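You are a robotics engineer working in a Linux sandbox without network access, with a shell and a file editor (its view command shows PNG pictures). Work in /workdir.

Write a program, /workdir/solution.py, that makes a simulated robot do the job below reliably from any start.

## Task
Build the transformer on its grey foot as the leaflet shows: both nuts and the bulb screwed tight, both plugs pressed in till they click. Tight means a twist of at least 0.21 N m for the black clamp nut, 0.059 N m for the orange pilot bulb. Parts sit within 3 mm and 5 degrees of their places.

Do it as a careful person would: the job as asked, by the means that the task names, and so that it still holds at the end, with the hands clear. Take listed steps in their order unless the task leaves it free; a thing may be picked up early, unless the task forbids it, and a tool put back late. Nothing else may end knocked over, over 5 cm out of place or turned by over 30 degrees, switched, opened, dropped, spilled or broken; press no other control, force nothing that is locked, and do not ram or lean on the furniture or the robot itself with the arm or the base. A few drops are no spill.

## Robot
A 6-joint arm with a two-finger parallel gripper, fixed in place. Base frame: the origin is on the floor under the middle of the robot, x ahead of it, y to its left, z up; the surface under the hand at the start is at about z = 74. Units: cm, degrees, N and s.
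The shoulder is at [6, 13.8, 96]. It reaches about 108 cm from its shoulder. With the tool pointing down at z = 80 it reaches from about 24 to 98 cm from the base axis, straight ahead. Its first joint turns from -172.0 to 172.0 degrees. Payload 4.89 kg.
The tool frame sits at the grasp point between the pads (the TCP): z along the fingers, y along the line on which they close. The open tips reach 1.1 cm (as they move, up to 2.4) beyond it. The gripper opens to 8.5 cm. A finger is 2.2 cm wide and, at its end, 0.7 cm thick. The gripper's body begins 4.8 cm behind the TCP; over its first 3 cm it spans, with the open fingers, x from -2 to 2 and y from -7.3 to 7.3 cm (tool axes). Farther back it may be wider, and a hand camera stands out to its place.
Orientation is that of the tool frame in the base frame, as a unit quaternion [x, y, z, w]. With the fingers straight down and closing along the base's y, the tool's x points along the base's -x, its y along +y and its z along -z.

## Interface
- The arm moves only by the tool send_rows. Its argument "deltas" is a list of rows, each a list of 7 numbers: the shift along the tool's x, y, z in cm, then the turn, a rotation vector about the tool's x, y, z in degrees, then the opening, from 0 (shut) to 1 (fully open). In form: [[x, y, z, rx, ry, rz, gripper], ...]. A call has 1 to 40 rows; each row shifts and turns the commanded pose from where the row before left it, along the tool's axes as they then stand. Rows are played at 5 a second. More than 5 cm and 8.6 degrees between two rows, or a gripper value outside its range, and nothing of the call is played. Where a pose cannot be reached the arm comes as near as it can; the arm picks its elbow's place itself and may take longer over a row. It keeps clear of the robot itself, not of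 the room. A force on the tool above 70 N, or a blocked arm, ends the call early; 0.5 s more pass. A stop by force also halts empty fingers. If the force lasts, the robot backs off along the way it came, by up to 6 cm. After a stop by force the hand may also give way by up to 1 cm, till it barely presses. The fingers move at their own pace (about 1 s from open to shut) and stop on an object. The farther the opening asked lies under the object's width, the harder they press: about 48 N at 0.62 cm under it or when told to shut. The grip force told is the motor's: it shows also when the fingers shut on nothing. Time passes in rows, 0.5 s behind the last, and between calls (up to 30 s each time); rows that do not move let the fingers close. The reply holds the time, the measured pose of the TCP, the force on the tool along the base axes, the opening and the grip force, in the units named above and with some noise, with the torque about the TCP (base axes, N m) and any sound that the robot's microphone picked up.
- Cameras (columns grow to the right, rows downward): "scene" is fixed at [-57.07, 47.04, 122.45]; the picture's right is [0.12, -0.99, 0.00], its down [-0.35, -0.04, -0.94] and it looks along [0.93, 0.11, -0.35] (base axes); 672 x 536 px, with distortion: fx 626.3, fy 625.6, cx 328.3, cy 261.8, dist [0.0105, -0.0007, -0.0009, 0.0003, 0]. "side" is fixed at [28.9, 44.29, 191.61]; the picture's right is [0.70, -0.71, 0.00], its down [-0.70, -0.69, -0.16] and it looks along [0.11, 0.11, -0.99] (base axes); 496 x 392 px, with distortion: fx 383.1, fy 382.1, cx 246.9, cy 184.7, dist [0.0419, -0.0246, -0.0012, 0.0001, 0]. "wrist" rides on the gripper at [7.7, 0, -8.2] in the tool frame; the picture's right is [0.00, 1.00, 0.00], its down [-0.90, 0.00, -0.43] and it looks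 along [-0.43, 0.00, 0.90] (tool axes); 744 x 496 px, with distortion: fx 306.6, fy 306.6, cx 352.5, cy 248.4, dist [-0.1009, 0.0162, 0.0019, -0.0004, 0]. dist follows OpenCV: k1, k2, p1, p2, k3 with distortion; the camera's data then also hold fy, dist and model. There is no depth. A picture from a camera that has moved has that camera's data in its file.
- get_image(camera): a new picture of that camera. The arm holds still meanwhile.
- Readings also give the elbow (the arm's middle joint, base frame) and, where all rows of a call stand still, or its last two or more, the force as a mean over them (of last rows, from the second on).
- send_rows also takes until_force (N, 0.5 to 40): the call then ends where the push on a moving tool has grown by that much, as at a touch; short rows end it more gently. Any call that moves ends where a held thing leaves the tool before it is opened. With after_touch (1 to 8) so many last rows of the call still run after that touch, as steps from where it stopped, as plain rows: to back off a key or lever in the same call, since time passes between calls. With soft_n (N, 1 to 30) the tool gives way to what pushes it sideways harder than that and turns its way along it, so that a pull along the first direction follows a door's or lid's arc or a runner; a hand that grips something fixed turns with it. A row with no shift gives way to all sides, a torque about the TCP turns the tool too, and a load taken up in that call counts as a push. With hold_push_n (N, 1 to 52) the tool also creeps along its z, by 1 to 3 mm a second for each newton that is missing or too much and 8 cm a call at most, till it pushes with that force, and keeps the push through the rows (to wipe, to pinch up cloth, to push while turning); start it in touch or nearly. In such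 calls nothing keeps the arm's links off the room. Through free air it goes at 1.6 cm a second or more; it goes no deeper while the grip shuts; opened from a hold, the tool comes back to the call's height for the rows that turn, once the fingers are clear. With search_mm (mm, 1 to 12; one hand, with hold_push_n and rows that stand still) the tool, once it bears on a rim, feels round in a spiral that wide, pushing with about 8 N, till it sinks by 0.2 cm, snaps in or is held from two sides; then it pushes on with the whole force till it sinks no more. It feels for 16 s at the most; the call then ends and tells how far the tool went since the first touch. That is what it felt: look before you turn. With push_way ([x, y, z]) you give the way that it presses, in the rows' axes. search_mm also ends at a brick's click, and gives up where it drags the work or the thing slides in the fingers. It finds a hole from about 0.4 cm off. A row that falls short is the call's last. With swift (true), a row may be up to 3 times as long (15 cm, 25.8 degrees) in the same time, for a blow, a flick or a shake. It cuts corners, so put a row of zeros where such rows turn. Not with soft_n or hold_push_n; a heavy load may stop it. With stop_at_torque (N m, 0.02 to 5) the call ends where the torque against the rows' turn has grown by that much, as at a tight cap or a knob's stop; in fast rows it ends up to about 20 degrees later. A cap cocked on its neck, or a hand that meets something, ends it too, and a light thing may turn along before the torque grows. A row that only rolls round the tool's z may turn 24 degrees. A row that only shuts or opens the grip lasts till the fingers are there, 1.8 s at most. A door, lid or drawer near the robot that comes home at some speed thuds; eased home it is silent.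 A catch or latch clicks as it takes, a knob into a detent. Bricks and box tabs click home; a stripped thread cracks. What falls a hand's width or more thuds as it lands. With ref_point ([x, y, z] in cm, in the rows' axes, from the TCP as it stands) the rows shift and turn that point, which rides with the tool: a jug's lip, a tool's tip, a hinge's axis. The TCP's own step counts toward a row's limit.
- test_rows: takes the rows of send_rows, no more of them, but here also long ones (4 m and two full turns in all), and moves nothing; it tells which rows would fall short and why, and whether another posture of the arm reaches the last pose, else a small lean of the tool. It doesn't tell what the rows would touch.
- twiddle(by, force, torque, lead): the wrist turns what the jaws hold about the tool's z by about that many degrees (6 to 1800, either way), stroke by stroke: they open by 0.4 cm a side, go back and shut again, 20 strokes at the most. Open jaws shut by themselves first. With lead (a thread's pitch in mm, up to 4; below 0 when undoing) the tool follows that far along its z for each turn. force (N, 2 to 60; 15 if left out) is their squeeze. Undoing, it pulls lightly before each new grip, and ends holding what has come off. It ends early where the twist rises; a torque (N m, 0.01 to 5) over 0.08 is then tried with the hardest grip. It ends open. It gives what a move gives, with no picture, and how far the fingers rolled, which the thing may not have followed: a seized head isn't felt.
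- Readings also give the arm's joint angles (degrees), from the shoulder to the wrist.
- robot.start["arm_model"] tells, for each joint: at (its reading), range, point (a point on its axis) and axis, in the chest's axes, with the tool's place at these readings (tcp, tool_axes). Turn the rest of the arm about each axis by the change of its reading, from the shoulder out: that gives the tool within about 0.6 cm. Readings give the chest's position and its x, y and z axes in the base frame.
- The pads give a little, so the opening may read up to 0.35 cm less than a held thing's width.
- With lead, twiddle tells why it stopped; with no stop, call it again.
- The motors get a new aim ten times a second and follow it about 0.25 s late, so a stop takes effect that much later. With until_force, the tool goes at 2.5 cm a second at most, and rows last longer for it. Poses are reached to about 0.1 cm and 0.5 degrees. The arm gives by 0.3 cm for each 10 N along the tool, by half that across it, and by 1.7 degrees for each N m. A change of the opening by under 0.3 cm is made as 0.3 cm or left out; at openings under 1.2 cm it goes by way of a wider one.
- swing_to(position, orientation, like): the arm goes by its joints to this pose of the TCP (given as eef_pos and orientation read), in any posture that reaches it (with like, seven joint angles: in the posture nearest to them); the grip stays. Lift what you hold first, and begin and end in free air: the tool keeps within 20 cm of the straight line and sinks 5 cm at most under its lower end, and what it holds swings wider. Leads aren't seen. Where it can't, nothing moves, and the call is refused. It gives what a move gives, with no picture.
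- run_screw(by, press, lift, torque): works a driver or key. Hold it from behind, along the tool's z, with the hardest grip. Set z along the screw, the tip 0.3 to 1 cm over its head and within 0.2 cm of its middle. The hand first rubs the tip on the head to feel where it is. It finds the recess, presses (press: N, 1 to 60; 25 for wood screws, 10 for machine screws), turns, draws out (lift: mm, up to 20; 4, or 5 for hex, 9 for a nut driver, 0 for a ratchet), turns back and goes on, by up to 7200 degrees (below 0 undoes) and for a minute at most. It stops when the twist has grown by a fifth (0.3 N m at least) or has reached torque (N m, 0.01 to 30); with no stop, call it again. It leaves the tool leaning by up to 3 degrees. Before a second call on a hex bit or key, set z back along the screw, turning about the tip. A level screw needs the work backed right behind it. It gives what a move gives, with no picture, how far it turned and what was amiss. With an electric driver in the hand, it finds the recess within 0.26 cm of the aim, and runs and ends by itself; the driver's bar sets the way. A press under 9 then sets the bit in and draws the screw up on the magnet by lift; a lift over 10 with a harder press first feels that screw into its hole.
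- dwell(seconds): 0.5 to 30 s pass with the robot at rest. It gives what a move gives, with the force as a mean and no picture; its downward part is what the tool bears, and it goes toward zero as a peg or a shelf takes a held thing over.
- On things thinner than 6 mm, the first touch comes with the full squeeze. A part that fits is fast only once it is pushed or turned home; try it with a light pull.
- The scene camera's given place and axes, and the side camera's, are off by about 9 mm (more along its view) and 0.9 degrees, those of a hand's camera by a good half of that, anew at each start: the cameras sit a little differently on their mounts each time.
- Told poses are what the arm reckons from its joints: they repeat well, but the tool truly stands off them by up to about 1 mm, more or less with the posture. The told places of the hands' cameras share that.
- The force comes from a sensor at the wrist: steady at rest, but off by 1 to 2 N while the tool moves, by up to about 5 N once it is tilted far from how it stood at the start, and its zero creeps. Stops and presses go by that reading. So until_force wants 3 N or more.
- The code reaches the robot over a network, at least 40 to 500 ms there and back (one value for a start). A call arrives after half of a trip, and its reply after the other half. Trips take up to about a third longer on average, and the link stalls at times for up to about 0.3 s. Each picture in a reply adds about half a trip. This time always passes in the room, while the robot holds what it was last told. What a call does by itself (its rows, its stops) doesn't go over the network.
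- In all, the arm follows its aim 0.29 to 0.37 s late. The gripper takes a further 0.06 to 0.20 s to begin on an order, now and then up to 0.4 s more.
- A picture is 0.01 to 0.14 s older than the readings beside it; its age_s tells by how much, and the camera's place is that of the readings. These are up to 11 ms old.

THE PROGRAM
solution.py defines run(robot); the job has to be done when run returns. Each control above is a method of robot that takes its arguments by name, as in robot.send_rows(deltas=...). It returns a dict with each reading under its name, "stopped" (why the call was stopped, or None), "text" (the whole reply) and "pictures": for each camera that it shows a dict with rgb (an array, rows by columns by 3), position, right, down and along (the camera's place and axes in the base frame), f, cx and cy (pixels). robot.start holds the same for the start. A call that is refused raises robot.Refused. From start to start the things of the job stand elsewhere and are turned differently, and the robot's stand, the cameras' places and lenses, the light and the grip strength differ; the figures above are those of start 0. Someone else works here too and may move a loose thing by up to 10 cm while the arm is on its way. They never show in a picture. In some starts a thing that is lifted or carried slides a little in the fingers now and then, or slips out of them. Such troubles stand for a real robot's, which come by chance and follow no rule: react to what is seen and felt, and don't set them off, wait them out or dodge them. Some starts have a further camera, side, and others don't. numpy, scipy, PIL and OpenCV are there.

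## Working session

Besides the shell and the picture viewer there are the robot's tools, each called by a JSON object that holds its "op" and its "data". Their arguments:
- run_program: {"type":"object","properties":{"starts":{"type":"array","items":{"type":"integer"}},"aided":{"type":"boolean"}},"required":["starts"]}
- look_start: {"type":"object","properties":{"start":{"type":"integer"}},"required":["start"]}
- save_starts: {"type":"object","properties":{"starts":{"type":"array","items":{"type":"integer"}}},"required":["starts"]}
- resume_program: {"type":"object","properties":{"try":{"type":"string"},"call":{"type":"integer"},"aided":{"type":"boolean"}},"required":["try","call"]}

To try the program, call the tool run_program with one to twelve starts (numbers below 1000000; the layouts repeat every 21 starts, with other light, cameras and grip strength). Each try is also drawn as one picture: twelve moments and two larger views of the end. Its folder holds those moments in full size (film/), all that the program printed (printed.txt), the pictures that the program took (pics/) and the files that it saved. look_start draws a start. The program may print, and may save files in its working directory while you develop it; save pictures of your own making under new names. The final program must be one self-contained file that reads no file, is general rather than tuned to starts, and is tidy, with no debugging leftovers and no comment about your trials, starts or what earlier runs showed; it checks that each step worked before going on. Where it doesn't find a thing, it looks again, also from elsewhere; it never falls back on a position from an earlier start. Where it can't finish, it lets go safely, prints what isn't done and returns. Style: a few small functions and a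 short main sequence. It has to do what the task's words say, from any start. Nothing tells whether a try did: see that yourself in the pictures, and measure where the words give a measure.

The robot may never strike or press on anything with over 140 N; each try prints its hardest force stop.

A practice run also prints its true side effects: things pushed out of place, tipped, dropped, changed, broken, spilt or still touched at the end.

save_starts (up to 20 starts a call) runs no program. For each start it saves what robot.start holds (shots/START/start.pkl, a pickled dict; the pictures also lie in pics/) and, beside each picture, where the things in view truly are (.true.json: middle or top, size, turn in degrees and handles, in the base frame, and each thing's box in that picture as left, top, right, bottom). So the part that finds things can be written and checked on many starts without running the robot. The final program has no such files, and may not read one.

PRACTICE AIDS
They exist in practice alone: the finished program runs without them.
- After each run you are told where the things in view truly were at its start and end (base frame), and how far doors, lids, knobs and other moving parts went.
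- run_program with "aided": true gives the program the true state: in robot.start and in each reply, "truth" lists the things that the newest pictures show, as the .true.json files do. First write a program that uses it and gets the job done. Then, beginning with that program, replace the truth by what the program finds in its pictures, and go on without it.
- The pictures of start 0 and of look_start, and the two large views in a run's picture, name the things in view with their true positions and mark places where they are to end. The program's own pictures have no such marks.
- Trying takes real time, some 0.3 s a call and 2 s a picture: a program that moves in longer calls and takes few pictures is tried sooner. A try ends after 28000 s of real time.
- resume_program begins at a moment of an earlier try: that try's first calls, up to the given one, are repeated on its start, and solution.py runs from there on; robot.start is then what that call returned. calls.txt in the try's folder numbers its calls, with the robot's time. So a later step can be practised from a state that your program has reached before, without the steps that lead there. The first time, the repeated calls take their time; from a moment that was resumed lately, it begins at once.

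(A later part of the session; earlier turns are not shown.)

```bash
cd /workdir && cat src/d_fit.py; sed -n 1,127p src/b_shapes.py | grep -n "class \|def \|\"\"\""
```

```text
from c_parts import *

# ---------------------------------------------------------------- pictures, and poses fitted to their edges

MOUNT = shift(7.7, 0, -8.2) @ turn(y=-25.5) @ turn(z=90)


@lru_cache(None)
def hand_body(width):
    return Body(hand_solids(width)[:9])


def sample(image, at, how=cv2.INTER_LINEAR):
    """The image's values at rows of pixel places; 0 outside."""
    return cv2.remap(image, at.astype(np.float32), None, how)


def camera_pose(picture):
    return pose(picture["position"], Rotation.from_matrix(np.array([picture[a] for a in ("right", "down", "along")]).T).as_matrix())


class View:
    """A picture freed of its distortion."""

    def __init__(self, picture, tool, width, fix=np.eye(4)):
        self.pose = camera_pose(picture) @ fix
        self.tool, self.hand = tool, (hand_body(round(width, 1)), tool)
        rows, columns = picture["rgb"].shape[:2]
        self.f, self.centre = picture["f"], np.array([picture["cx"] + 40, picture["cy"] + 20])
        lens = np.array([[self.f, 0, picture["cx"]], [0, picture.get("fy", self.f), picture["cy"]], [0, 0, 1]])
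        ideal = np.array([[self.f, 0, self.centre[0]], [0, self.f, self.centre[1]], [0, 0, 1]])
        x, y = cv2.initUndistortRectifyMap(lens, np.array(picture.get("dist", np.zeros(5)), float), None, ideal,
                                           (columns + 80, rows + 40), cv2.CV_32FC1)
        self.rgb = cv2.remap(np.ascontiguousarray(picture["rgb"]), x, y, cv2.INTER_CUBIC, borderMode=cv2.BORDER_REPLICATE)
        self.valid = np.uint8((x > 2) & (x < columns - 3) & (y > 2) & (y < rows - 3))
        smooth = cv2.GaussianBlur(np.sqrt(self.rgb + np.float32(8)), (0, 0), 0.7)
        self.dx, self.dy = cv2.Sobel(smooth, -1, 1, 0, scale=1 / 8), cv2.Sobel(smooth, -1, 0, 1, scale=1 / 8)

    @property
    def eye(self):
        return self.pose[:3, 3]

    def pixels(self, points):
        seen = (points - self.eye) @ self.pose[:3, :3]
        return seen[..., :2] / np.maximum(seen[..., 2:], 1e-3) * self.f + self.centre

    def paint(self, mask, corners):
        """Clears the mask where a convex solid covers it."""
        depth = (corners - self.eye) @ self.pose[:3, 2] - 1
        near, far = corners[depth <= 0], corners[depth > 0]
        if len(far):
            cuts = far[:, None] + (near - far[:, None]) * (depth[depth > 0, None] / np.subtract.outer(depth[depth > 0], depth[depth <= 0]))[..., None]
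            cv2.fillConvexPoly(mask, cv2.convexHull(np.int32(self.pixels(np.vstack([far, *cuts])))), 0)

    def shows(self, points, blockers=()):
        """Which points lie in the picture with nothing in front of them."""
        shown = sample(self.valid, self.pixels(points)[None], cv2.INTER_NEAREST)[0] > 0
        for (body, T), grown in ((self.hand, 0.12), *((blocker, -0.02) for blocker in blockers)):
            if shown.any():
                shown[shown] = ~body.hides(apply(inv(T), points[shown]), apply(inv(T), self.eye), grown)
        return shown

    def nearest_edges(self, at, normals, reach):
        """How far along each normal an edge lies, in pixels, and how distinct it is."""
        steps = np.arange(-reach - 0.5, reach + 0.6, 0.5)
        line = at[:, None] + steps[:, None] * normals[:, None]
        sideways = normals[:, None, ::-1] * (1, -1)
        slope = sum(sample(self.dx, line + k * sideways) * normals[:, None, :1]
                    + sample(self.dy, line + k * sideways) * normals[:, None, 1:] for k in (-1, 0, 1))
        slope = np.linalg.norm(slope / 3, axis=2)
        before, here, after = slope[:, :-2], slope[:, 1:-1], slope[:, 2:]
        merit = np.where((here >= before) & (here > after), np.sqrt(here) * np.exp(-0.5 * (steps[1:-1] / reach) ** 2), 0)
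        best = np.arange(len(at)), merit.argmax(1)
        offset = steps[1:-1][best[1]] + 0.25 * (before - after)[best] / np.minimum((before - 2 * here + after)[best], -1e-6)
        return np.where(merit[best] > 0, [offset, np.clip((here[best] - 0.06) / 0.2, 0, 1)], 0)


def edge_terms(shape, T, view, reach, blockers):
    """A shape's visible edge points, how their misses change as they move, the misses, and their weights."""
    chosen = shape.outline(apply(inv(T), view.eye))
    chosen = chosen[view.shows(apply(T, shape.edge[chosen]), blockers)] if len(chosen) else chosen
    if not len(chosen):
        return np.zeros((0, 3)), np.zeros((0, 3)), np.zeros(0), np.zeros(0)
    points = apply(T, shape.edge[chosen])
    at = view.pixels(points)
    normals = unit(view.pixels(points + 0.01 * shape.along[chosen] @ T[:3, :3].T) - at)[:, ::-1] * (1, -1)
    slopes = np.stack([dot(view.pixels(points + 0.01 * axis) - at, normals)[:, 0] / 0.01 for axis in np.eye(3)], 1)
    return points, slopes, *view.nearest_edges(at, normals, reach)


def leverage(points, slopes, T):
    """How the misses change as the points shift along and turn about the axes of T."""
    return np.c_[slopes @ T[:3, :3], np.radians(np.cross(points - T[:3, 3], slopes)) @ T[:3, :3]]


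def nudge(x):
    return shift(*x[:3]) @ turn(*x[3:])


def fit(shape, guess, views, spread, blockers=(), reaches=(5, 3, 2, 1.5), axes=np.eye(3), slack=np.full(6, 1e-6)):
    """Draws a pose onto the edges in the views.

    spread tells how far it may stray from the guess along and about the axes, slack how far the camera may
    be off its place. Gives the pose, the share of its edges that were found, and the camera's correction.
    """
    pivot, x = pose(apply(guess, shape.middle), axes), np.zeros(12)
    stiffness = np.r_[spread, slack] ** -2.0
    T, cameras = guess, [view.pose for view in views]
    for reach in reaches:
        terms = [edge_terms(shape, T, view, reach, blockers) for view in views]
        J = np.vstack([np.c_[leverage(points, slopes, pivot), -leverage(points, slopes, view.pose)]
                       for (points, slopes, _, _), view in zip(terms, views)])
        misses, weights = (np.concatenate([term[i] for term in terms]) for i in (2, 3))
        step = np.zeros(12)
        for _ in range(6):
            trust = weights / (1 + ((misses - J @ step) / (0.25 * reach + 0.1)) ** 2)
            step = np.linalg.solve(J.T * trust @ J + np.diag(stiffness), J.T @ (trust * misses) - stiffness * x)
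        x += step
        T = pivot @ nudge(x[:6]) @ inv(pivot) @ guess
        for view, camera in zip(views, cameras):
            view.pose = camera @ nudge(x[6:])
    return T, (weights * (np.abs(misses - J @ step) < 1)).sum() / (len(weights) + 5), nudge(x[6:])


def best_fit(shape, guesses, views, spread, blockers, axes=np.eye(3), reaches=(6, 4, 3, 2, 1.5)):
    """The pose that fits best, and its share of edges; among about equal ones, that nearest to the first guess."""
    middle = shift(*shape.middle)
    fits = [fit(shape, T, views, spread, blockers, reaches, axes)[:2] for T in guesses]
    return max(fits, key=lambda found: found[1] - np.dot(gap(found[0] @ middle, guesses[0] @ middle), (0.25, 0.012)) / shape.radius)


def around(T, step):
    """A pose and its eight neighbours in the ground plane."""
    return [T @ shift(x, y) for x in (0, -step, step) for y in (0, -step, step)]
6:def block(x, y, z, bevel=0.0):
7:    """Corners of a box; each extent is a half width or a (from, to) pair."""
17:def ring(radius, z, x=0.0, y=0.0, sides=16):
21:def lathe(*profile, **where):
22:    """Corners of a round solid from (radius, z) pairs."""
26:def frame(outer, hole, z):
27:    """Four boxes around a rectangular hole; outer and hole are (x from, x to, y from, y to)."""
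32:def spaced(a, b, step):
37:class Body:
38:    """Convex solids, for tests of depth and of sight."""
40:    def __init__(self, solids):
50:    def heights(self, points):
53:    def distance(self, points):
54:        """Roughly how far each point lies outside (below 0: inside)."""
57:    def hides(self, points, eye, grown=-0.01):
58:        """Whether the body stands between each point and the eye."""
66:class Shape(Body):
67:    """A body with what a camera sees of it: points on its edges and coloured points on its skin."""
69:    def __init__(self, solids, rims=(), step=0.25, crease=53):
87:    def hull_edges(hull, step):
97:    def hull_skin(hull, step):
106:    def exposed(self, edges):
107:        """Leaves out edges that are buried or that only seam two flush solids."""
114:    def outline(self, eye):
115:        """Indices of the edge points that show from the eye, given in the shape's axes."""
122:    def face(self, eye):
123:        """Indices of the skin points that show from the eye."""
```

```bash
cd /workdir && cmp solution.py v/final_049.py && echo same && wc solution.py && ls runs | grep '^049' && ls runs/049_start527693 && ls dev
```

```text
same
 1819 11972 93258 solution.py
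049_start107514
049_start159846
049_start223188
049_start378179
049_start379526
049_start379936
049_start504067
049_start527693
049_start599291
049_start831618
049_start841829
049_start982653
calls.txt
film
film.png
pics
printed.txt
solution.py
__pycache__
b_board.py
b_foot.py
b_parts.py
bundle.py
calib.py
cfg.py
close.pkl
collect.py
colours.py
data.py
devrun.py
dims.py
ed.py
exp.py
exp1.py
final.py
firsts.pkl
fl.py
found.pkl
kin.py
leaf.py
lg.sh
logged.py
look.py
m1.py
m2.pkl
m2.py
m3.pkl
m3.py
m4.pkl
m4.py
m5.py
m6.py
m7.py
measure.py
mkworlds.py
old_d_fit.py.txt
old_f_world_drag.py.txt
plantest.py
rebuild.py
replay.py
show.py
show2.py
show_close.py
show_found.py
sim.py
simple.py
sum.py
t.py
t1.py
t2.py
t_big.py
t_cal.py
t_close.py
t_drag.py
t_held.py
t_parts.py
t_votes.py
t_wall.py
why.py
why2.py
world.py
worlds.pkl
```

```bash
cd /workdir && for d in runs/049_*; do echo == $d; cat $d/printed.txt | tail -15; done
```

```text
== runs/049_start107514
The transformer is built.
== runs/049_start159846
Trouble: the arm stopped on its way: stopped in row 7: the held thing left the tool; the commanded pose is now the measured one.
Trouble: no free way.
The transformer is built.
== runs/049_start223188
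The transformer is built.
== runs/049_start378179
Trouble: the arm stopped on its way: stopped in row 16: the held thing left the tool; the commanded pose is now the measured one.
Trouble: the fingers missed the nut.
The transformer is built.
== runs/049_start379526
Trouble: the arm stopped on its way: stopped in row 1: the held thing left the tool; the commanded pose is now the measured one.
The transformer is built.
== runs/049_start379936
Trouble: the arm stopped on its way: stopped in row 4: the held thing left the tool; the commanded pose is now the measured one.
Trouble: the arm stopped on its way: stopped in row 9: the held thing left the tool; the commanded pose is now the measured one.
The transformer is built.
== runs/049_start504067
The transformer is built.
== runs/049_start527693
Trouble: the fingers missed the bulb.
Trouble: there is no way to take the bulb.
Trouble: the bulb is not to be found.
Trouble: the bulb is not to be found.
Trouble: the bulb is not to be found.
Trouble: the bulb is not to be found.
Trouble: the bulb is not to be found.
Trouble: the bulb is not to be found.
Trouble: the bulb is not to be found.
Not mounted: bulb.
== runs/049_start599291
The transformer is built.
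== runs/049_start831618
Trouble: the plug does not go in.
The transformer is built.
== runs/049_start841829
The transformer is built.
== runs/049_start982653
The transformer is built.
```

```bash
cd /workdir && ls -la src && cat header.txt && cat src/f_world.py
```

```text
total 124
drwxr-xr-x  3 agent agent  4096 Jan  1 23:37 .
drwxr-xr-x 10 agent agent  4096 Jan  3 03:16 ..
drwxr-xr-x  2 agent agent  4096 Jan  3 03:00 __pycache__
-rw-r--r--  1 agent agent  2024 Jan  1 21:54 a_geometry.py
-rw-r--r--  1 agent agent  7804 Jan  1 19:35 b_shapes.py
-rw-r--r--  1 agent agent  6670 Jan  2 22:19 c_parts.py
-rw-r--r--  1 agent agent  7140 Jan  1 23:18 d_fit.py
-rw-r--r--  1 agent agent  5844 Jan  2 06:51 e_arm.py
-rw-r--r--  1 agent agent 12895 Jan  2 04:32 f_world.py
-rw-r--r--  1 agent agent 14848 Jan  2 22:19 g_find.py
-rw-r--r--  1 agent agent 14272 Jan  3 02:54 h_cell.py
-rw-r--r--  1 agent agent   272 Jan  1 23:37 header.txt
-rw-r--r--  1 agent agent 23870 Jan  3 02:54 i_job.pycat: header.txt: No such file or directory
```

```bash
cd /workdir && cat src/header.txt src/f_world.py src/g_find.py
```

```text
"""Builds the transformer on its foot.

The hand's camera finds the foot, the boards and the parts by matching their shapes to its pictures. Each part is
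gripped, measured in the fingers, set into its seat by sight and feel, pressed or screwed home, and then checked.
"""
from e_arm import *

# ---------------------------------------------------------------- free space and plans

WALLS = [block((-150, 150), (12, 30), (0, 120)), block((64.5, 90), (-120, 30), (0, 120)),
         block((-150, 150), (-25.5, 30), (63.5, 120)), block((-150, 150), (9, 30), (50, 120)),
         block((-150, 150), (-200, -66), (-3, -1))]
PROP = np.array([(x, y, z) for x in (-21, 21) for y, z in ((-9.65, 0), (4.4, 26.5), (9.7, 0))])
ROOM = Body([*WALLS, PROP])                             # walls, cupboard, floor and leaflet, in the leaflet's axes
TIGHT_ROOM = Body([*WALLS, PROP * (0.87, 1, 1)])        # the same where the leaflet's edge may be brushed
APPROACH, MOST_LEAN = 5.0, 68


@lru_cache(None)
def hand_points(width):
    """Points on the hand at this opening, each with the room it needs."""
    points = []
    for i, corners in enumerate(hand_solids(width)):
        hull, (step, room) = ConvexHull(corners), ((0.8, 0.12), (1.3, 0.35), (1.9, 0.8))[(i > 1) + (i > 7)]
        points += [(*p, room) for p, _ in Shape.hull_skin(hull, step)] + [(*p, room) for p in corners[hull.vertices]]
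        if i < 2:
            points += [(*e[0], room) for e in Shape.hull_edges(hull, 0.5)]
    return np.array(points)


def load_points(thing, grasp):
    """Points on a held thing, in the tool's axes, each with the room it needs."""
    points = apply(inv(grasp), np.vstack([thing.shape.corners[::4], thing.shape.edge[::6]]))
    return np.c_[points, np.full(len(points), 0.2)]


def lowest(tools, points):
    return (tools[:, 2, :3] @ points[:, :3].T - points[:, 3]).min(1) + tools[:, 2, 3]


def room_at(places, needs, obstacles):
    spare = np.minimum(places[..., 2] - BENCH - needs, 2)
    needs = np.broadcast_to(needs, spare.shape)
    for body, T in obstacles:
        local = apply(inv(T), places)
        near = (np.abs(local - body.middle) < body.half + 2 + needs[..., None]).all(-1)
        if near.any():
            spare[near] = np.minimum(spare[near], body.distance(local[near]) - needs[near])
    return spare.min(-1)


def room_for(tools, points, obstacles):
    """The room to spare, up to 2 cm, for the arm and the points that ride with the tool; below 0 out of reach."""
    joints = joints_for(tools)
    spare = np.full(len(tools), -1.0)
    able = allowed(joints) & (np.linalg.norm(tools[:, :2, 3] - SHOULDER[:2], axis=1) > 19)
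    if able.any():
        places = points[:, :3] @ tools[able, :3, :3].transpose(0, 2, 1) + tools[able, None, :3, 3]
        spare[able] = np.min([room_at(places, points[:, 3], obstacles), room_at(posture(joints[able])[1], BALLS, obstacles),
                              np.maximum((joints[able, 2] - BENT) / 4, -0.5)], axis=0)
    return spare


def route(start, goal, points, obstacles, floor):
    """Poses of a short free way that keeps above the floor except at its ends; None if there is none."""
    ends = joints_for(np.array([start, goal]))
    steps = [*itertools.product((3, 6, 10, 15, 21), (0,), (0,)), *itertools.product((8, 16), (14,), (-50, 0, 50))]
    above = [moved(T, UP * rise - heading(bearing(T[:3, 3]) + way) * pull) for T in (start, goal) for rise, pull, way in steps]
    upright = [(q1, q2, q3, q2 + q3, 90, q6) for q1, *_, q6 in ends for q2, q3 in ((-2, 108), (-4, 122), (12, 104))]
    stops = np.vstack([joints_for(np.array(above)), upright])
    stops = np.vstack([ends, stops[room_for(posture(stops)[0], points, obstacles) > 0.5]])
    places = posture(stops)[0][:, :3, 3]
    costs = (np.abs(stops[:, None] - stops) / (4, 5, 8, 8, 8, 8)).max(-1) + np.linalg.norm(places[:, None] - places, axis=2) / 5 + 1
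    at_ends = np.clip(room_for(np.array([start, goal]), points, obstacles), -0.9, 0.6)

    @lru_cache(None)
    def leg(i, j):
        tools = posture(sweep(stops[i], stops[j]))[0][1:]
        away = tools[:, None, :3, 3] - places[:2]
        needed = np.minimum((at_ends - 0.05 + 0.2 * np.linalg.norm(away, axis=2)).min(1), 1.5)
        low = (lowest(tools, points) < floor) & (np.linalg.norm(away[..., :2], axis=2).min(1) > 5)
        return None if low.any() or (room_for(tools, points, obstacles) < needed).any() else tools

    while True:
        before, way = dijkstra(costs, indices=0, return_predecessors=True)[1], [1]
        if before[1] < 0:
            return None
        while way[0]:
            way.insert(0, before[way[0]])
        blocked = next((pair for pair in zip(way, way[1:]) if leg(*pair) is None), None)
        if blocked is None:
            return [T for pair in zip(way, way[1:]) for T in leg(*pair)][:-1] + [goal]
        costs[blocked] = 0


@dataclass(eq=False)
class Grasp:
    pose: np.ndarray        # of the tool, in the thing's axes
    width: float
    opening: float
    cost: float


@lru_cache(None)
def grasps(thing, scant):
    """Ways to hold a thing: from any side of a grip, deep or shallow, the fingers opened wide or barely.

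    The scant ones are many more and take it by as little as an edge.
    """
    bites = [(1.1, 0, 0), (0.7, 0, 0.1), (0.4, 0, 0.5), (0, 0, 1.5), (-0.3, 0, 3)]
    bites += [(bite, side * (1.1 - bite), cost) for bite, cost in ((0.55, 0.7), (0.35, 1.4)) for side in (1, -1)]
    angles, twists, spares = np.arange(0, 360, 7.5), (0,), ((1.6, 0), (0.7, 1))
    if scant:
        bites = [(bite, aside, 0) for bite in (0.6, 0, -0.3, -0.6) for aside in (-1, -0.5, 0, 0.5, 1)]
        angles, twists, spares = np.arange(0, 360, 3.75), (0, -7.5, 7.5), ((0.6, 0),)
    pad = np.array(list(itertools.product(np.linspace(-0.95, 0.95, 11), (0,), np.linspace(-2.05, -0.15, 11))))
    dent, found = min(0.2, thing.squeeze / 4), []
    for (rank, (point, closing, width)), twist, angle, side in itertools.product(enumerate(thing.grips), twists, angles, (1, -1)):
        along = X if closing[2] else UP
        grip = pose(point) @ turn(z=twist) @ pose(axes=np.c_[np.cross(side * closing, along), side * closing, along]) @ turn(y=angle)
        for (bite, aside, cost), (spare, risk) in itertools.product(bites, spares):
            tool, points = grip @ shift(aside, 0, bite - 1.1 - 0.94 * finger_drop(width)), hand_points(width + spare)
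            touch = min(np.sum(thing.shape.distance(apply(grip, pad + (aside, y, bite))) < 0) for y in (width / 2 - dent, dent - width / 2))
            if touch >= (7 if scant else 11) and (thing.shape.distance(apply(tool, points[:, :3])) > points[:, 3]).all():
                found.append(Grasp(tool, width, width + spare, cost + risk + (abs(point[0]) + rank + abs(twist)) / 10 + scant * 36 / touch))
    return found


def holds(grasp, places, lean):
    """(cost, index) of the places at which the arm reaches a thing by this grasp within the lean, cheapest first."""
    tools = places @ grasp.pose
    leans = slant(-tools[:, :3, 2])
    if leans.min() > lean:
        return []
    joints = joints_for(tools)
    able = (leans <= lean) & allowed(joints) & (joints[:, 2] > BENT) & (lowest(tools, hand_points(grasp.width)) > BENCH)
    costs = (leans / 45) ** 2 + (joints[:, 5] / 250) ** 2 + (slant(tools[:, :3, 1]) - 90) ** 2 / 400 + 14 / joints[:, 2].clip(1)
    return sorted((costs[i], i) for i in np.flatnonzero(able))


def hidden(point, tool, obstacles):
    """Whether something stands between the hand's camera and a point."""
    return any(body.hides(apply(inv(T), [point]), apply(inv(T), (tool @ MOUNT)[:3, 3]))[0] for body, T in obstacles)


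def plans(thing, starts, goals, lean, obstacles, scant=False):
    """Ways to take a thing from one of the starts to one of the goals, best first: (grasp, start, goal)."""
    places = np.array([T @ twin for T in (*starts, *goals) for twin in thing.twins])
    count = len(thing.twins) * len(starts)

    def drawback(grasp, i):
        tool, middle, lift = places[i] @ grasp.pose, apply(places[i], thing.shape.middle), UP * (2.5 + thing.entry * (i >= count))
        if any(np.linalg.norm(tool[:3, 3] - place) < 0.7 for place in thing.missed):
            return np.inf
        nearing = np.array([tool @ shift(z=-back) for back in (0, 2, APPROACH)])
        for tools, width in ((nearing, grasp.opening), (np.array([tool, moved(tool, lift)]), grasp.width)):
            if room_for(tools, hand_points(width), obstacles).min() < 0:
                return np.inf
        if i < count:
            return 0.5 * hidden(middle, nearing[-1], obstacles)
        return 1.5 * hidden(middle + lift - 2 * UP, moved(tool, lift - 2 * UP), obstacles)

    queue, rated = [], set()
    for grasp in grasps(thing, scant) if goals else ():
        picks = holds(grasp, places[:count], MOST_LEAN)
        puts = picks and [(2 * cost, count + i) for cost, i in holds(grasp, places[count:], lean)]
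        if puts:
            own = grasp.cost + thing.failures * CHANCE.random()
            heapq.heappush(queue, (own + picks[0][0] + puts[0][0], id(grasp), own, grasp, picks, puts))
    while queue and len(rated) < 4000:
        *_, own, grasp, picks, puts = heapq.heappop(queue)
        options = next((options for options in (puts, picks) if (grasp, options[0][1]) not in rated), None)
        if options:
            cost, i = options.pop(0)
            rated.add((grasp, i))
            bisect.insort(options, (cost + drawback(grasp, i), i))
        else:
            yield grasp, places[picks.pop(0)[1]], places[puts[0][1]]
        if picks and picks[0][0] + puts[0][0] < np.inf:
            heapq.heappush(queue, (own + picks[0][0] + puts[0][0], id(grasp), own, grasp, picks, puts))


def detours(thing, spot, goals, obstacles):
    """Ways to put a thing down on the spot so that it can go to a goal from there."""
    for up in thing.rests:
        places = [resting(thing, up, spot, yaw) for yaw in range(0, 360, 30)]
        onward = {start.tobytes(): start for _, start, _ in itertools.islice(plans(thing, places, goals, thing.lean, obstacles), 40)}
        yield from itertools.islice(plans(thing, [thing.pose], [*onward.values()], MOST_LEAN, obstacles), 4)


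def fetches(thing, spot, obstacles):
    """Ways to bring a thing to the spot at all, lying as it best can."""
    for (scant, room), up in itertools.product(((False, ROOM), (True, ROOM), (True, TIGHT_ROOM)), thing.rests):
        places = [resting(thing, up, spot, yaw) for yaw in range(0, 360, 30)]
        yield from itertools.islice(plans(thing, [thing.pose], places, MOST_LEAN, [(room, obstacles[0][1]), *obstacles[1:]], scant), 4)


def resting(thing, up, spot, yaw):
    """The pose of a thing that lies on a spot with this direction of it up."""
    T = turn(z=yaw) @ pose(axes=Rotation.align_vectors([UP], [up])[0].as_matrix())
    middle, lowest = apply(T, thing.shape.middle), apply(T, thing.shape.corners)[:, 2].min()
    return moved(T, spot - np.r_[middle[:2], lowest])


def settled(thing):
    """A thing's pose, laid flat where it differs from that by less than pictures can tell."""
    ups = np.array([(thing.pose @ twin)[:3, :3] @ up for twin in thing.twins for up in thing.rests])
    up, middle = ups[slant(ups).argmin()], shift(*thing.middle)
    if np.radians(slant(up)) * thing.shape.radius > 0.2 or thing.name == "bulb":
        return thing.pose
    return middle @ turn(*np.degrees(np.cross(up, UP))) @ inv(middle) @ thing.pose


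def plane(T, xs, ys):
    """A grid of points in the ground plane of a pose."""
    return apply(T, np.stack(np.meshgrid(xs, ys, 0, indexing="ij"), -1)[:, :, 0])


def free_spot(obstacles, leaflet, near, whim=0):
    """A bare place on the bench within easy reach; whim varies the choice."""
    spots = plane(leaflet, range(-44, 45, 2), range(-52, -20, 2)).reshape(-1, 3) * (1, 1, 0) + BENCH * UP
    corners = [apply(T, body.skin)[:, :2] for body, T in obstacles[1:]]
    room = np.minimum(cKDTree(np.vstack(corners)).query(spots[:, :2])[0], 13) + whim * CHANCE.random(len(spots))
    x, y, _ = (spots - SHOULDER).T
    strain = np.abs(np.hypot(x, y) - 56) / 5 + (np.abs(np.degrees(np.arctan2(y, x)) - 22) - 90).clip(0)
    return spots[np.argmax(room - strain - np.linalg.norm(spots - near, axis=1) / 25)]


def viewpoints(point, distance, here, earlier):
    """Tool poses from which the hand's camera sees a point; near ones with a fresh line of sight come first."""
    outward, sight = bearing(point - SHOULDER), np.array([-np.sin(np.radians(20)), 0, np.cos(np.radians(20))])
    leans = [(0, 0), (0, -20), *itertools.product((-45, 0, 45), (20, 40))]
    tools = np.array([pose(point) @ turn(z=outward + way) @ turn(y=180 - lean) @ turn(z=roll) @ pose(-MOUNT[:3, 3] - distance * sight)
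                      for way, lean in leans for roll in range(0, 360, 30)])
    lines = unit((tools @ MOUNT)[:, :3, 3] - point)
    costs = np.abs(joints_for(tools) - joints_for(here)).max(1) / 100 + (slant(lines) / 45) ** 2 + slant(-tools[:, :3, 2]) / 60
    for view in earlier:
        costs += 4 * np.clip(1 - np.linalg.norm(lines - unit(view.eye - point), axis=1) / 0.6, 0, 1)
    return tools[np.argsort(costs)]
from f_world import *

# ---------------------------------------------------------------- finding things in pictures

# Brightness, warmth and purple tint, all as logarithms against the bench: (middle, spread).
COLOURS = {"bench": ((-0.05, 0, 0), (0.27, 0.045, 0.016)), "wood": ((-0.1, 0.57, -0.04), (0.3, 0.09, 0.022)),
           "grey": ((-0.6, -0.09, -0.02), (0.35, 0.05, 0.022)), "iron": ((-0.3, 0.02, 0.022), (0.4, 0.08, 0.015)),
           "black": ((-1.2, 0.04, 0.01), (0.35, 0.1, 0.035)), "white": ((0.35, 0.09, 0.003), (0.3, 0.05, 0.016)),
           "steel": ((0.1, 0.06, 0.016), (0.3, 0.06, 0.015)), "brass": ((-0.15, 1.0, -0.23), (0.4, 0.25, 0.08)),
           "blue": ((-0.55, -0.85, 0.1), (0.4, 0.22, 0.06)), "red": ((-0.85, 1.05, 0.45), (0.35, 0.2, 0.09)),
           "copper": ((-0.75, 1.2, 0.03), (0.35, 0.25, 0.06)), "yellow": ((0, 1.45, -0.47), (0.4, 0.25, 0.11)),
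           "orange": ((-0.1, 1.3, -0.08), (0.3, 0.25, 0.09))}
SIDES = np.array([heading(137.508 * i) * np.sqrt(1 - z * z) + z * UP for i, z in enumerate(np.linspace(-0.99, 0.99, 110))])


def density(tones, colour):
    middle, spread = np.float32(COLOURS[colour])
    return (1 + (((tones - middle) / spread) ** 2).sum(-1) / 6) ** -4 / spread.prod()


class Clues:
    """The colours and edges in a view, less what the hand and the known things cover."""

    def __init__(self, view, ground, known):
        self.view, self.open = view, view.valid.copy()
        for body, T in (view.hand, *known):
            for hull in body.hulls:
                view.paint(self.open, apply(T, hull.points[hull.vertices]))
        self.open = cv2.erode(self.open, np.ones((5, 5)))
        at = view.pixels(ground)[None]
        logs = np.log(sample(view.rgb, at)[sample(self.open, at, cv2.INTER_NEAREST) > 0] + 8.0).reshape(-1, 3)
        self.mix = np.float32([[0, 1, 0.5], [1, 0, -1], [0, -1, 0.5]])
        tones = np.vstack([logs @ self.mix, [(4.8, -0.07, -0.01)] * 5])
        self.bench = np.float32([np.median(tones[:, 0]), *np.median(tones[np.abs(tones[:, 1] + 0.07) < 0.2, 1:], axis=0)])

    def maps(self, colours, box):
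        """Within a box of the picture: the edges as doubled angles, and the likeness (-1 to 1) to each colour."""
        view, shown = self.view, np.float32(self.open[box][..., None])
        tones = np.log(cv2.GaussianBlur(view.rgb[box] + np.float32(8), (0, 0), 0.9)) @ self.mix - self.bench
        ground = sum(density(tones, c) for c in ("bench", "wood") if c not in colours) + 0.6
        likeness = np.stack([2 / (1 + ground / density(tones, c)) - 1 for c in colours], -1)
        dx, dy = view.dx[box], view.dy[box]
        edges = np.stack([(dx * dx - dy * dy).sum(2), (2 * dx * dy).sum(2)], -1)
        return edges / (np.linalg.norm(edges, axis=2, keepdims=True) + 0.05) * shown, likeness * shown


@lru_cache(None)
def aspects(shape, count=48):
    """For each side of a shape: even samples of the edges and of the skin that show, and how much there is of each."""
    def even(chosen, weights):
        return chosen[np.searchsorted(np.cumsum(weights), (np.arange(count) + 0.5) / count * weights.sum())], weights.sum()

    rows = []
    for side in SIDES:
        eye = shape.middle + side * (25 + shape.radius)
        edge, skin = shape.outline(eye), shape.face(eye)
        skin = skin if len(skin) else np.arange(1)
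        rows.append((*even(edge, np.linalg.norm(np.cross(shape.along[edge], side), axis=1)),
                     *even(skin, np.maximum(shape.normal[skin] @ side, 0.01))))
    edge, length, skin, area = map(np.array, zip(*rows))
    return edge, length / length.mean(), skin, area / area.mean()


class Judge:
    """Rates many poses of a shape at once, all near one spot."""

    def __init__(self, shape, clues, spot, reach):
        self.shape, self.pivot, self.patches = shape, shape.skin.mean(0), []
        colours, self.channel = np.unique(shape.colour, return_inverse=True)
        around = spot + (shape.radius + reach) * SIDES
        shown = {c: sample(c.open, c.view.pixels(spot + shape.radius * 0.6 * SIDES)[None]).mean() for c in clues}
        clues = sorted((c for c in clues if shown[c] > 0.3), key=lambda c: np.linalg.norm(c.view.eye - spot) / shown[c])[:5]
        self.witnesses = sum(shown[c] for c in clues) + 0.2
        for clue in clues:
            at = np.clip(clue.view.pixels(around), 0, clue.open.shape[::-1]).astype(int)
            corner, end = at.min(0), at.max(0)
            self.patches.append((clue.view, corner, clue.maps(list(colours), np.s_[corner[1]:end[1], corner[0]:end[0]]),
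                                 clue.view.f / np.linalg.norm(clue.view.eye - spot)))

    def focus(self, blur):
        """Blurs the maps by so many cm."""
        self.blurred = []
        for view, corner, maps, scale in self.patches:
            width = max(blur * scale, 0.8)
            step = max(width / 1.5, 1)
            small = (cv2.resize(m, None, fx=1 / step, fy=1 / step, interpolation=cv2.INTER_AREA) for m in maps)
            edges, likeness = (cv2.GaussianBlur(m, (0, 0), width / step) for m in small)
            self.blurred.append((view, corner, step, edges * np.float32(np.hypot(1, width / 1.5) ** 0.8), likeness))

    def rate(self, places, axes):
        """The pivot stands at the places, turned to the axes."""
        shape, (edge, length, skin, area), total = self.shape, aspects(self.shape), 0
        for view, corner, step, edges, likeness in self.blurred:
            side = (np.einsum("nij,ni->nj", axes, view.eye - places) @ SIDES.T).argmax(1)
            turned, offset = np.float32(axes.transpose(0, 2, 1) @ view.pose[:3, :3]), np.float32((places - view.eye) @ view.pose[:3, :3])

            def seen(points):
                points = np.float32(points - self.pivot) @ turned + offset[:, None]
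                flat = points[..., :2] / np.maximum(points[..., 2:], 1)
                return flat, (flat * view.f + np.float32(view.centre - corner + 0.5)) / step - 0.5

            flat, at = seen(shape.edge[edge[side]])
            along = np.float32(shape.along)[edge[side]] @ turned
            u, v = (along[..., i] - flat[..., i] * along[..., 2] for i in (0, 1))
            found = sample(edges, at)
            total += length[side] * ((found[..., 0] * (v * v - u * u) - found[..., 1] * 2 * u * v) / (u * u + v * v + 1e-6)).mean(1)
            found = sample(likeness, seen(shape.skin[skin[side]])[1]).reshape(*at.shape[:2], -1)
            total += 0.7 * area[side] * np.take_along_axis(found, self.channel[skin[side]][..., None], 2).mean((1, 2))
        return total / self.witnesses


def improve(judge, places, axes, blurs, loose, floor, brood=24):
    """Lets each pose climb by random steps while the maps come into focus; gives them with their ratings, best first."""
    count, sway = len(places), (1, 1, 0.7 * loose, 0.8 * loose, 0.8 * loose, 1)
    for blur in blurs:
        judge.focus(blur)
        for _ in range(4):
            steps = CHANCE.normal(size=(count, brood, 6)) * sway * blur * np.linspace(0, 1.2, brood)[:, None]
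            steps = (steps * (CHANCE.random(steps.shape) < 0.6)).reshape(-1, 6)
            turns = Rotation.from_rotvec(steps[:, 3:] * 2 / judge.shape.radius).as_matrix()
            places, axes = places.repeat(brood, 0) + steps[:, :3], turns @ axes.repeat(brood, 0)
            low = places[:, 2] + (axes[:, 2] @ (judge.shape.corners[::2] - judge.pivot).T).min(1) - floor
            ratings = judge.rate(places, axes) - 0.1 * np.maximum(-low - 0.1, low - 1.9).clip(0) + 0.1 * axes[:, 2, 2].clip(-1, 0)
            best = ratings.reshape(count, brood).argmax(1) + brood * np.arange(count)
            places, axes, ratings = places[best], axes[best], ratings[best]
    order = np.argsort(-ratings)
    return places[order], axes[order], ratings[order]


def search(thing, clues, spot, yaws, thorough, floor=BENCH, count=2500):
    """The rating and the pose of the best match for a thing near a spot, on or a little over the floor, within a range of yaws."""
    shape, loose = thing.shape, bool(thing.grips)
    reach, coarse = 0.5 + 0.4 * shape.radius, 0.12 + 0.09 * shape.radius
    judge = Judge(shape, clues, spot, 2 * reach)
    if not judge.patches:
        return -1, None
    lying = np.array([resting(thing, up, np.zeros(3), 0) for up in thing.rests[:1] * 2 + thing.rests])
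    lying = lying[CHANCE.integers(len(lying), size=count)]
    tilts = CHANCE.normal(size=(count, 3)) * (20, 20, 0) * CHANCE.random((count, 1)) * loose
    axes = (Rotation.from_rotvec(tilts, True) * Rotation.from_rotvec(CHANCE.uniform(*yaws, (count, 1)) * UP, True)).as_matrix() @ lying[:, :3, :3]
    places = spot + CHANCE.normal(size=(count, 3)) * reach / 2
    places[:, 2] = floor + 0.9 * CHANCE.random(count) * loose - (axes[:, 2] @ (shape.corners - judge.pivot).T).min(1)
    judge.focus(coarse)
    best = np.argsort(-judge.rate(places, axes))[:30]
    if thing.pose is not None and np.linalg.norm(apply(thing.pose, judge.pivot) - spot) < 2 * reach:
        places[best[-1]], axes[best[-1]] = apply(thing.pose, judge.pivot), thing.pose[:3, :3]
    blurs = np.geomspace(coarse, 0.06 + 0.02 * shape.radius, 4)
    places, axes, ratings = improve(judge, places[best], axes[best], blurs, loose, floor)
    if thorough:
        others = Rotation.create_group("O" if loose else "C4" if np.ptp(yaws) > 180 else "C1").as_matrix()
        places, axes, ratings = improve(judge, np.vstack([places[:6], [places[0]] * len(others)]),
                                        np.vstack([axes[:6], axes[0] @ others]), blurs[[1, 1, 2, 3, 3]], loose, floor)
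    return ratings[0], pose(places[0], axes[0]) @ pose(-judge.pivot)


def likely_spots(thing, clues, grid, count):
    """The places on a grid where most of the views show a thing's colours."""
    shape = thing.shape
    colour = max(set(shape.colour), key=lambda c: np.sum(shape.colour == c) * (c != "copper"))
    places = grid + UP * (0.45 + apply(resting(thing, thing.rests[0], np.zeros(3), 0), shape.skin)[:, 2].mean())
    votes, voters = 0, 0.7
    for clue in clues:
        at, shown = clue.view.pixels(places), clue.open[::2, ::2]
        likeness = clue.maps([colour], np.s_[::2, ::2])[1][..., 0]
        votes, voters = votes + sample(likeness + shown, at / 2), voters + sample(shown, at / 2)
    size = shape.radius / np.linalg.norm(grid[0, 0] - grid[0, 1])
    votes = ndimage.gaussian_filter(votes / voters, size / 4)
    peaks = (votes == ndimage.maximum_filter(votes, int(size) + 2)) & (votes > 0.3 * votes.max())
    return places[peaks][np.argsort(-votes[peaks])[:count]]


def find(thing, clues, grid, blockers, count=4, yaws=(0, 360)):
    """Looks for a thing on a level grid of places. Gives how sure it is (about 1 at best) and the pose."""
    spread = (0.5, 0.5, 0.5, 10, 10, 10) if thing.grips else (2, 2, 0.2, 0.3, 0.3, 5)

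    def trial(spot, thorough):
        rating, T = search(thing, clues, spot, yaws, thorough, grid[0, 0, 2])
        if rating <= 0:
            return 0, None, spot
        T, share, _ = fit(thing.shape, T, [clue.view for clue in clues], spread, blockers, (3, 2, 2, 1.5)[not thorough:])
        return min(rating, 1.5) * share, T, spot

    spots = [*likely_spots(thing, clues, grid, count)]
    if thing.pose is not None and all(np.linalg.norm(spot - thing.middle) > 0.4 * thing.shape.radius + 0.5 for spot in spots):
        spots.append(thing.middle)
    trials = sorted((trial(spot, False) for spot in spots), key=lambda t: -t[0])
    trials += [trial(spot, True) for merit, _, spot in trials[:2] if merit > 0.6 * trials[0][0]]
    return max(trials, key=lambda t: t[0], default=(0, None))[:2]


def find_leaflet(clues, guess, step):
    """Where the leaflet stands, within 12 steps of the guess: its lower rim is brighter than what lies around it."""
    slope = unit(PROP[1] - PROP[0])
    rim = [(PROP[0] + x * X, slope) for x in np.linspace(1, 41, 12)]
    rim += [(PROP[i] + h * slope, inward) for i, inward in ((0, X), (3, -X)) for h in np.linspace(1, 14, 8)]
    pairs = np.array([point + side * (0.3 + 0.6 * step) * inward for point, inward in rim for side in (1, -1)])
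    poses = np.array([guess @ shift(x * step, y * step) @ turn(z=angle * step)
                      for x, y, angle in itertools.product(range(-12, 13), range(-12, 13), range(-8, 9, 2))])
    places, votes, voters = pairs @ poses[:, :3, :3].transpose(0, 2, 1) + poses[:, None, :3, 3], 0, 0
    for clue in clues:
        at, blank = clue.view.pixels(places), cv2.morphologyEx(cv2.blur(clue.view.rgb[..., 2], (3, 3)), cv2.MORPH_CLOSE, np.ones((15, 15)))
        shown, bright = sample(clue.open, at), np.log(sample(blank, at) + 8.0)
        shown = shown[:, ::2] * shown[:, 1::2]
        votes, voters = votes + (np.clip((bright[:, ::2] - bright[:, 1::2]) / 0.3, -1, 1) * shown).sum(1), voters + shown.sum(1)
    shares = votes / (voters + 10)
    if shares.max() < 0.4:
        raise Trouble("the leaflet is not to be seen")
    return poses[shares.argmax()]


def calibrate(foot, clues):
    """Tells from views of the foot how the camera is off its told place. Gives the foot's pose, the edge share and that."""
    shape, views, seen = foot.shape, [clue.view for clue in clues], []
    for clue in clues:
        T = search(foot, [clue], apply(foot.pose, shape.middle), bearing(foot.pose[:3, 0]) + np.array([-10, 10]), True)[1]
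        T, share, _ = fit(shape, foot.pose if T is None else T, [clue.view], (1, 1, 1, 2, 2, 3), (), (7, 5, 3, 2))
        seen.append((share ** 2, clue.view.pixels(apply(T, shape.corners[::8]))))

    def misses(x):
        corners = apply(foot.pose @ shift(*x[6:8]) @ turn(z=x[8]), shape.corners[::8])
        return np.ravel([weight * (view.pixels(apply(view.pose @ inv(view.pose @ nudge(x[:6])), corners)) - at)
                         for view, (weight, at) in zip(views, seen)])

    x = least_squares(lambda x: np.r_[misses(x), x], np.zeros(9), loss="soft_l1").x
    for view in views:
        view.pose = view.pose @ nudge(x[:6])
    T, share, fix = fit(shape, foot.pose @ shift(*x[6:8]) @ turn(z=x[8]), views, (1, 1, 0.08, 0.05, 0.05, 3), (), (4, 3, 2, 1.5, 1.5),
                        slack=(0.5, 0.5, 0.8, 1, 1, 1))
    return T, share, nudge(x[:6]) @ fix


def work_bearing(picture):
    """In which direction from the shoulder the scene camera shows the wooden boards."""
    view = View(picture, np.eye(4), OPEN)
    bearings = np.arange(-100, 140, 2)
    at = view.pixels(np.array([[r * heading(b) + (*SHOULDER[:2], BENCH) for b in bearings] for r in range(36, 100, 2)]))
    red, green, blue = (sample(view.rgb, at) + 1.0).transpose(2, 0, 1)
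    wood = (red > 1.35 * blue) & (green > 1.15 * blue) & (sample(view.valid, at) > 0)
    if not wood.any():
        raise Trouble("the boards are not to be seen")
    return np.percentile(bearings[wood.nonzero()[1]], [3, 97]).mean()
```

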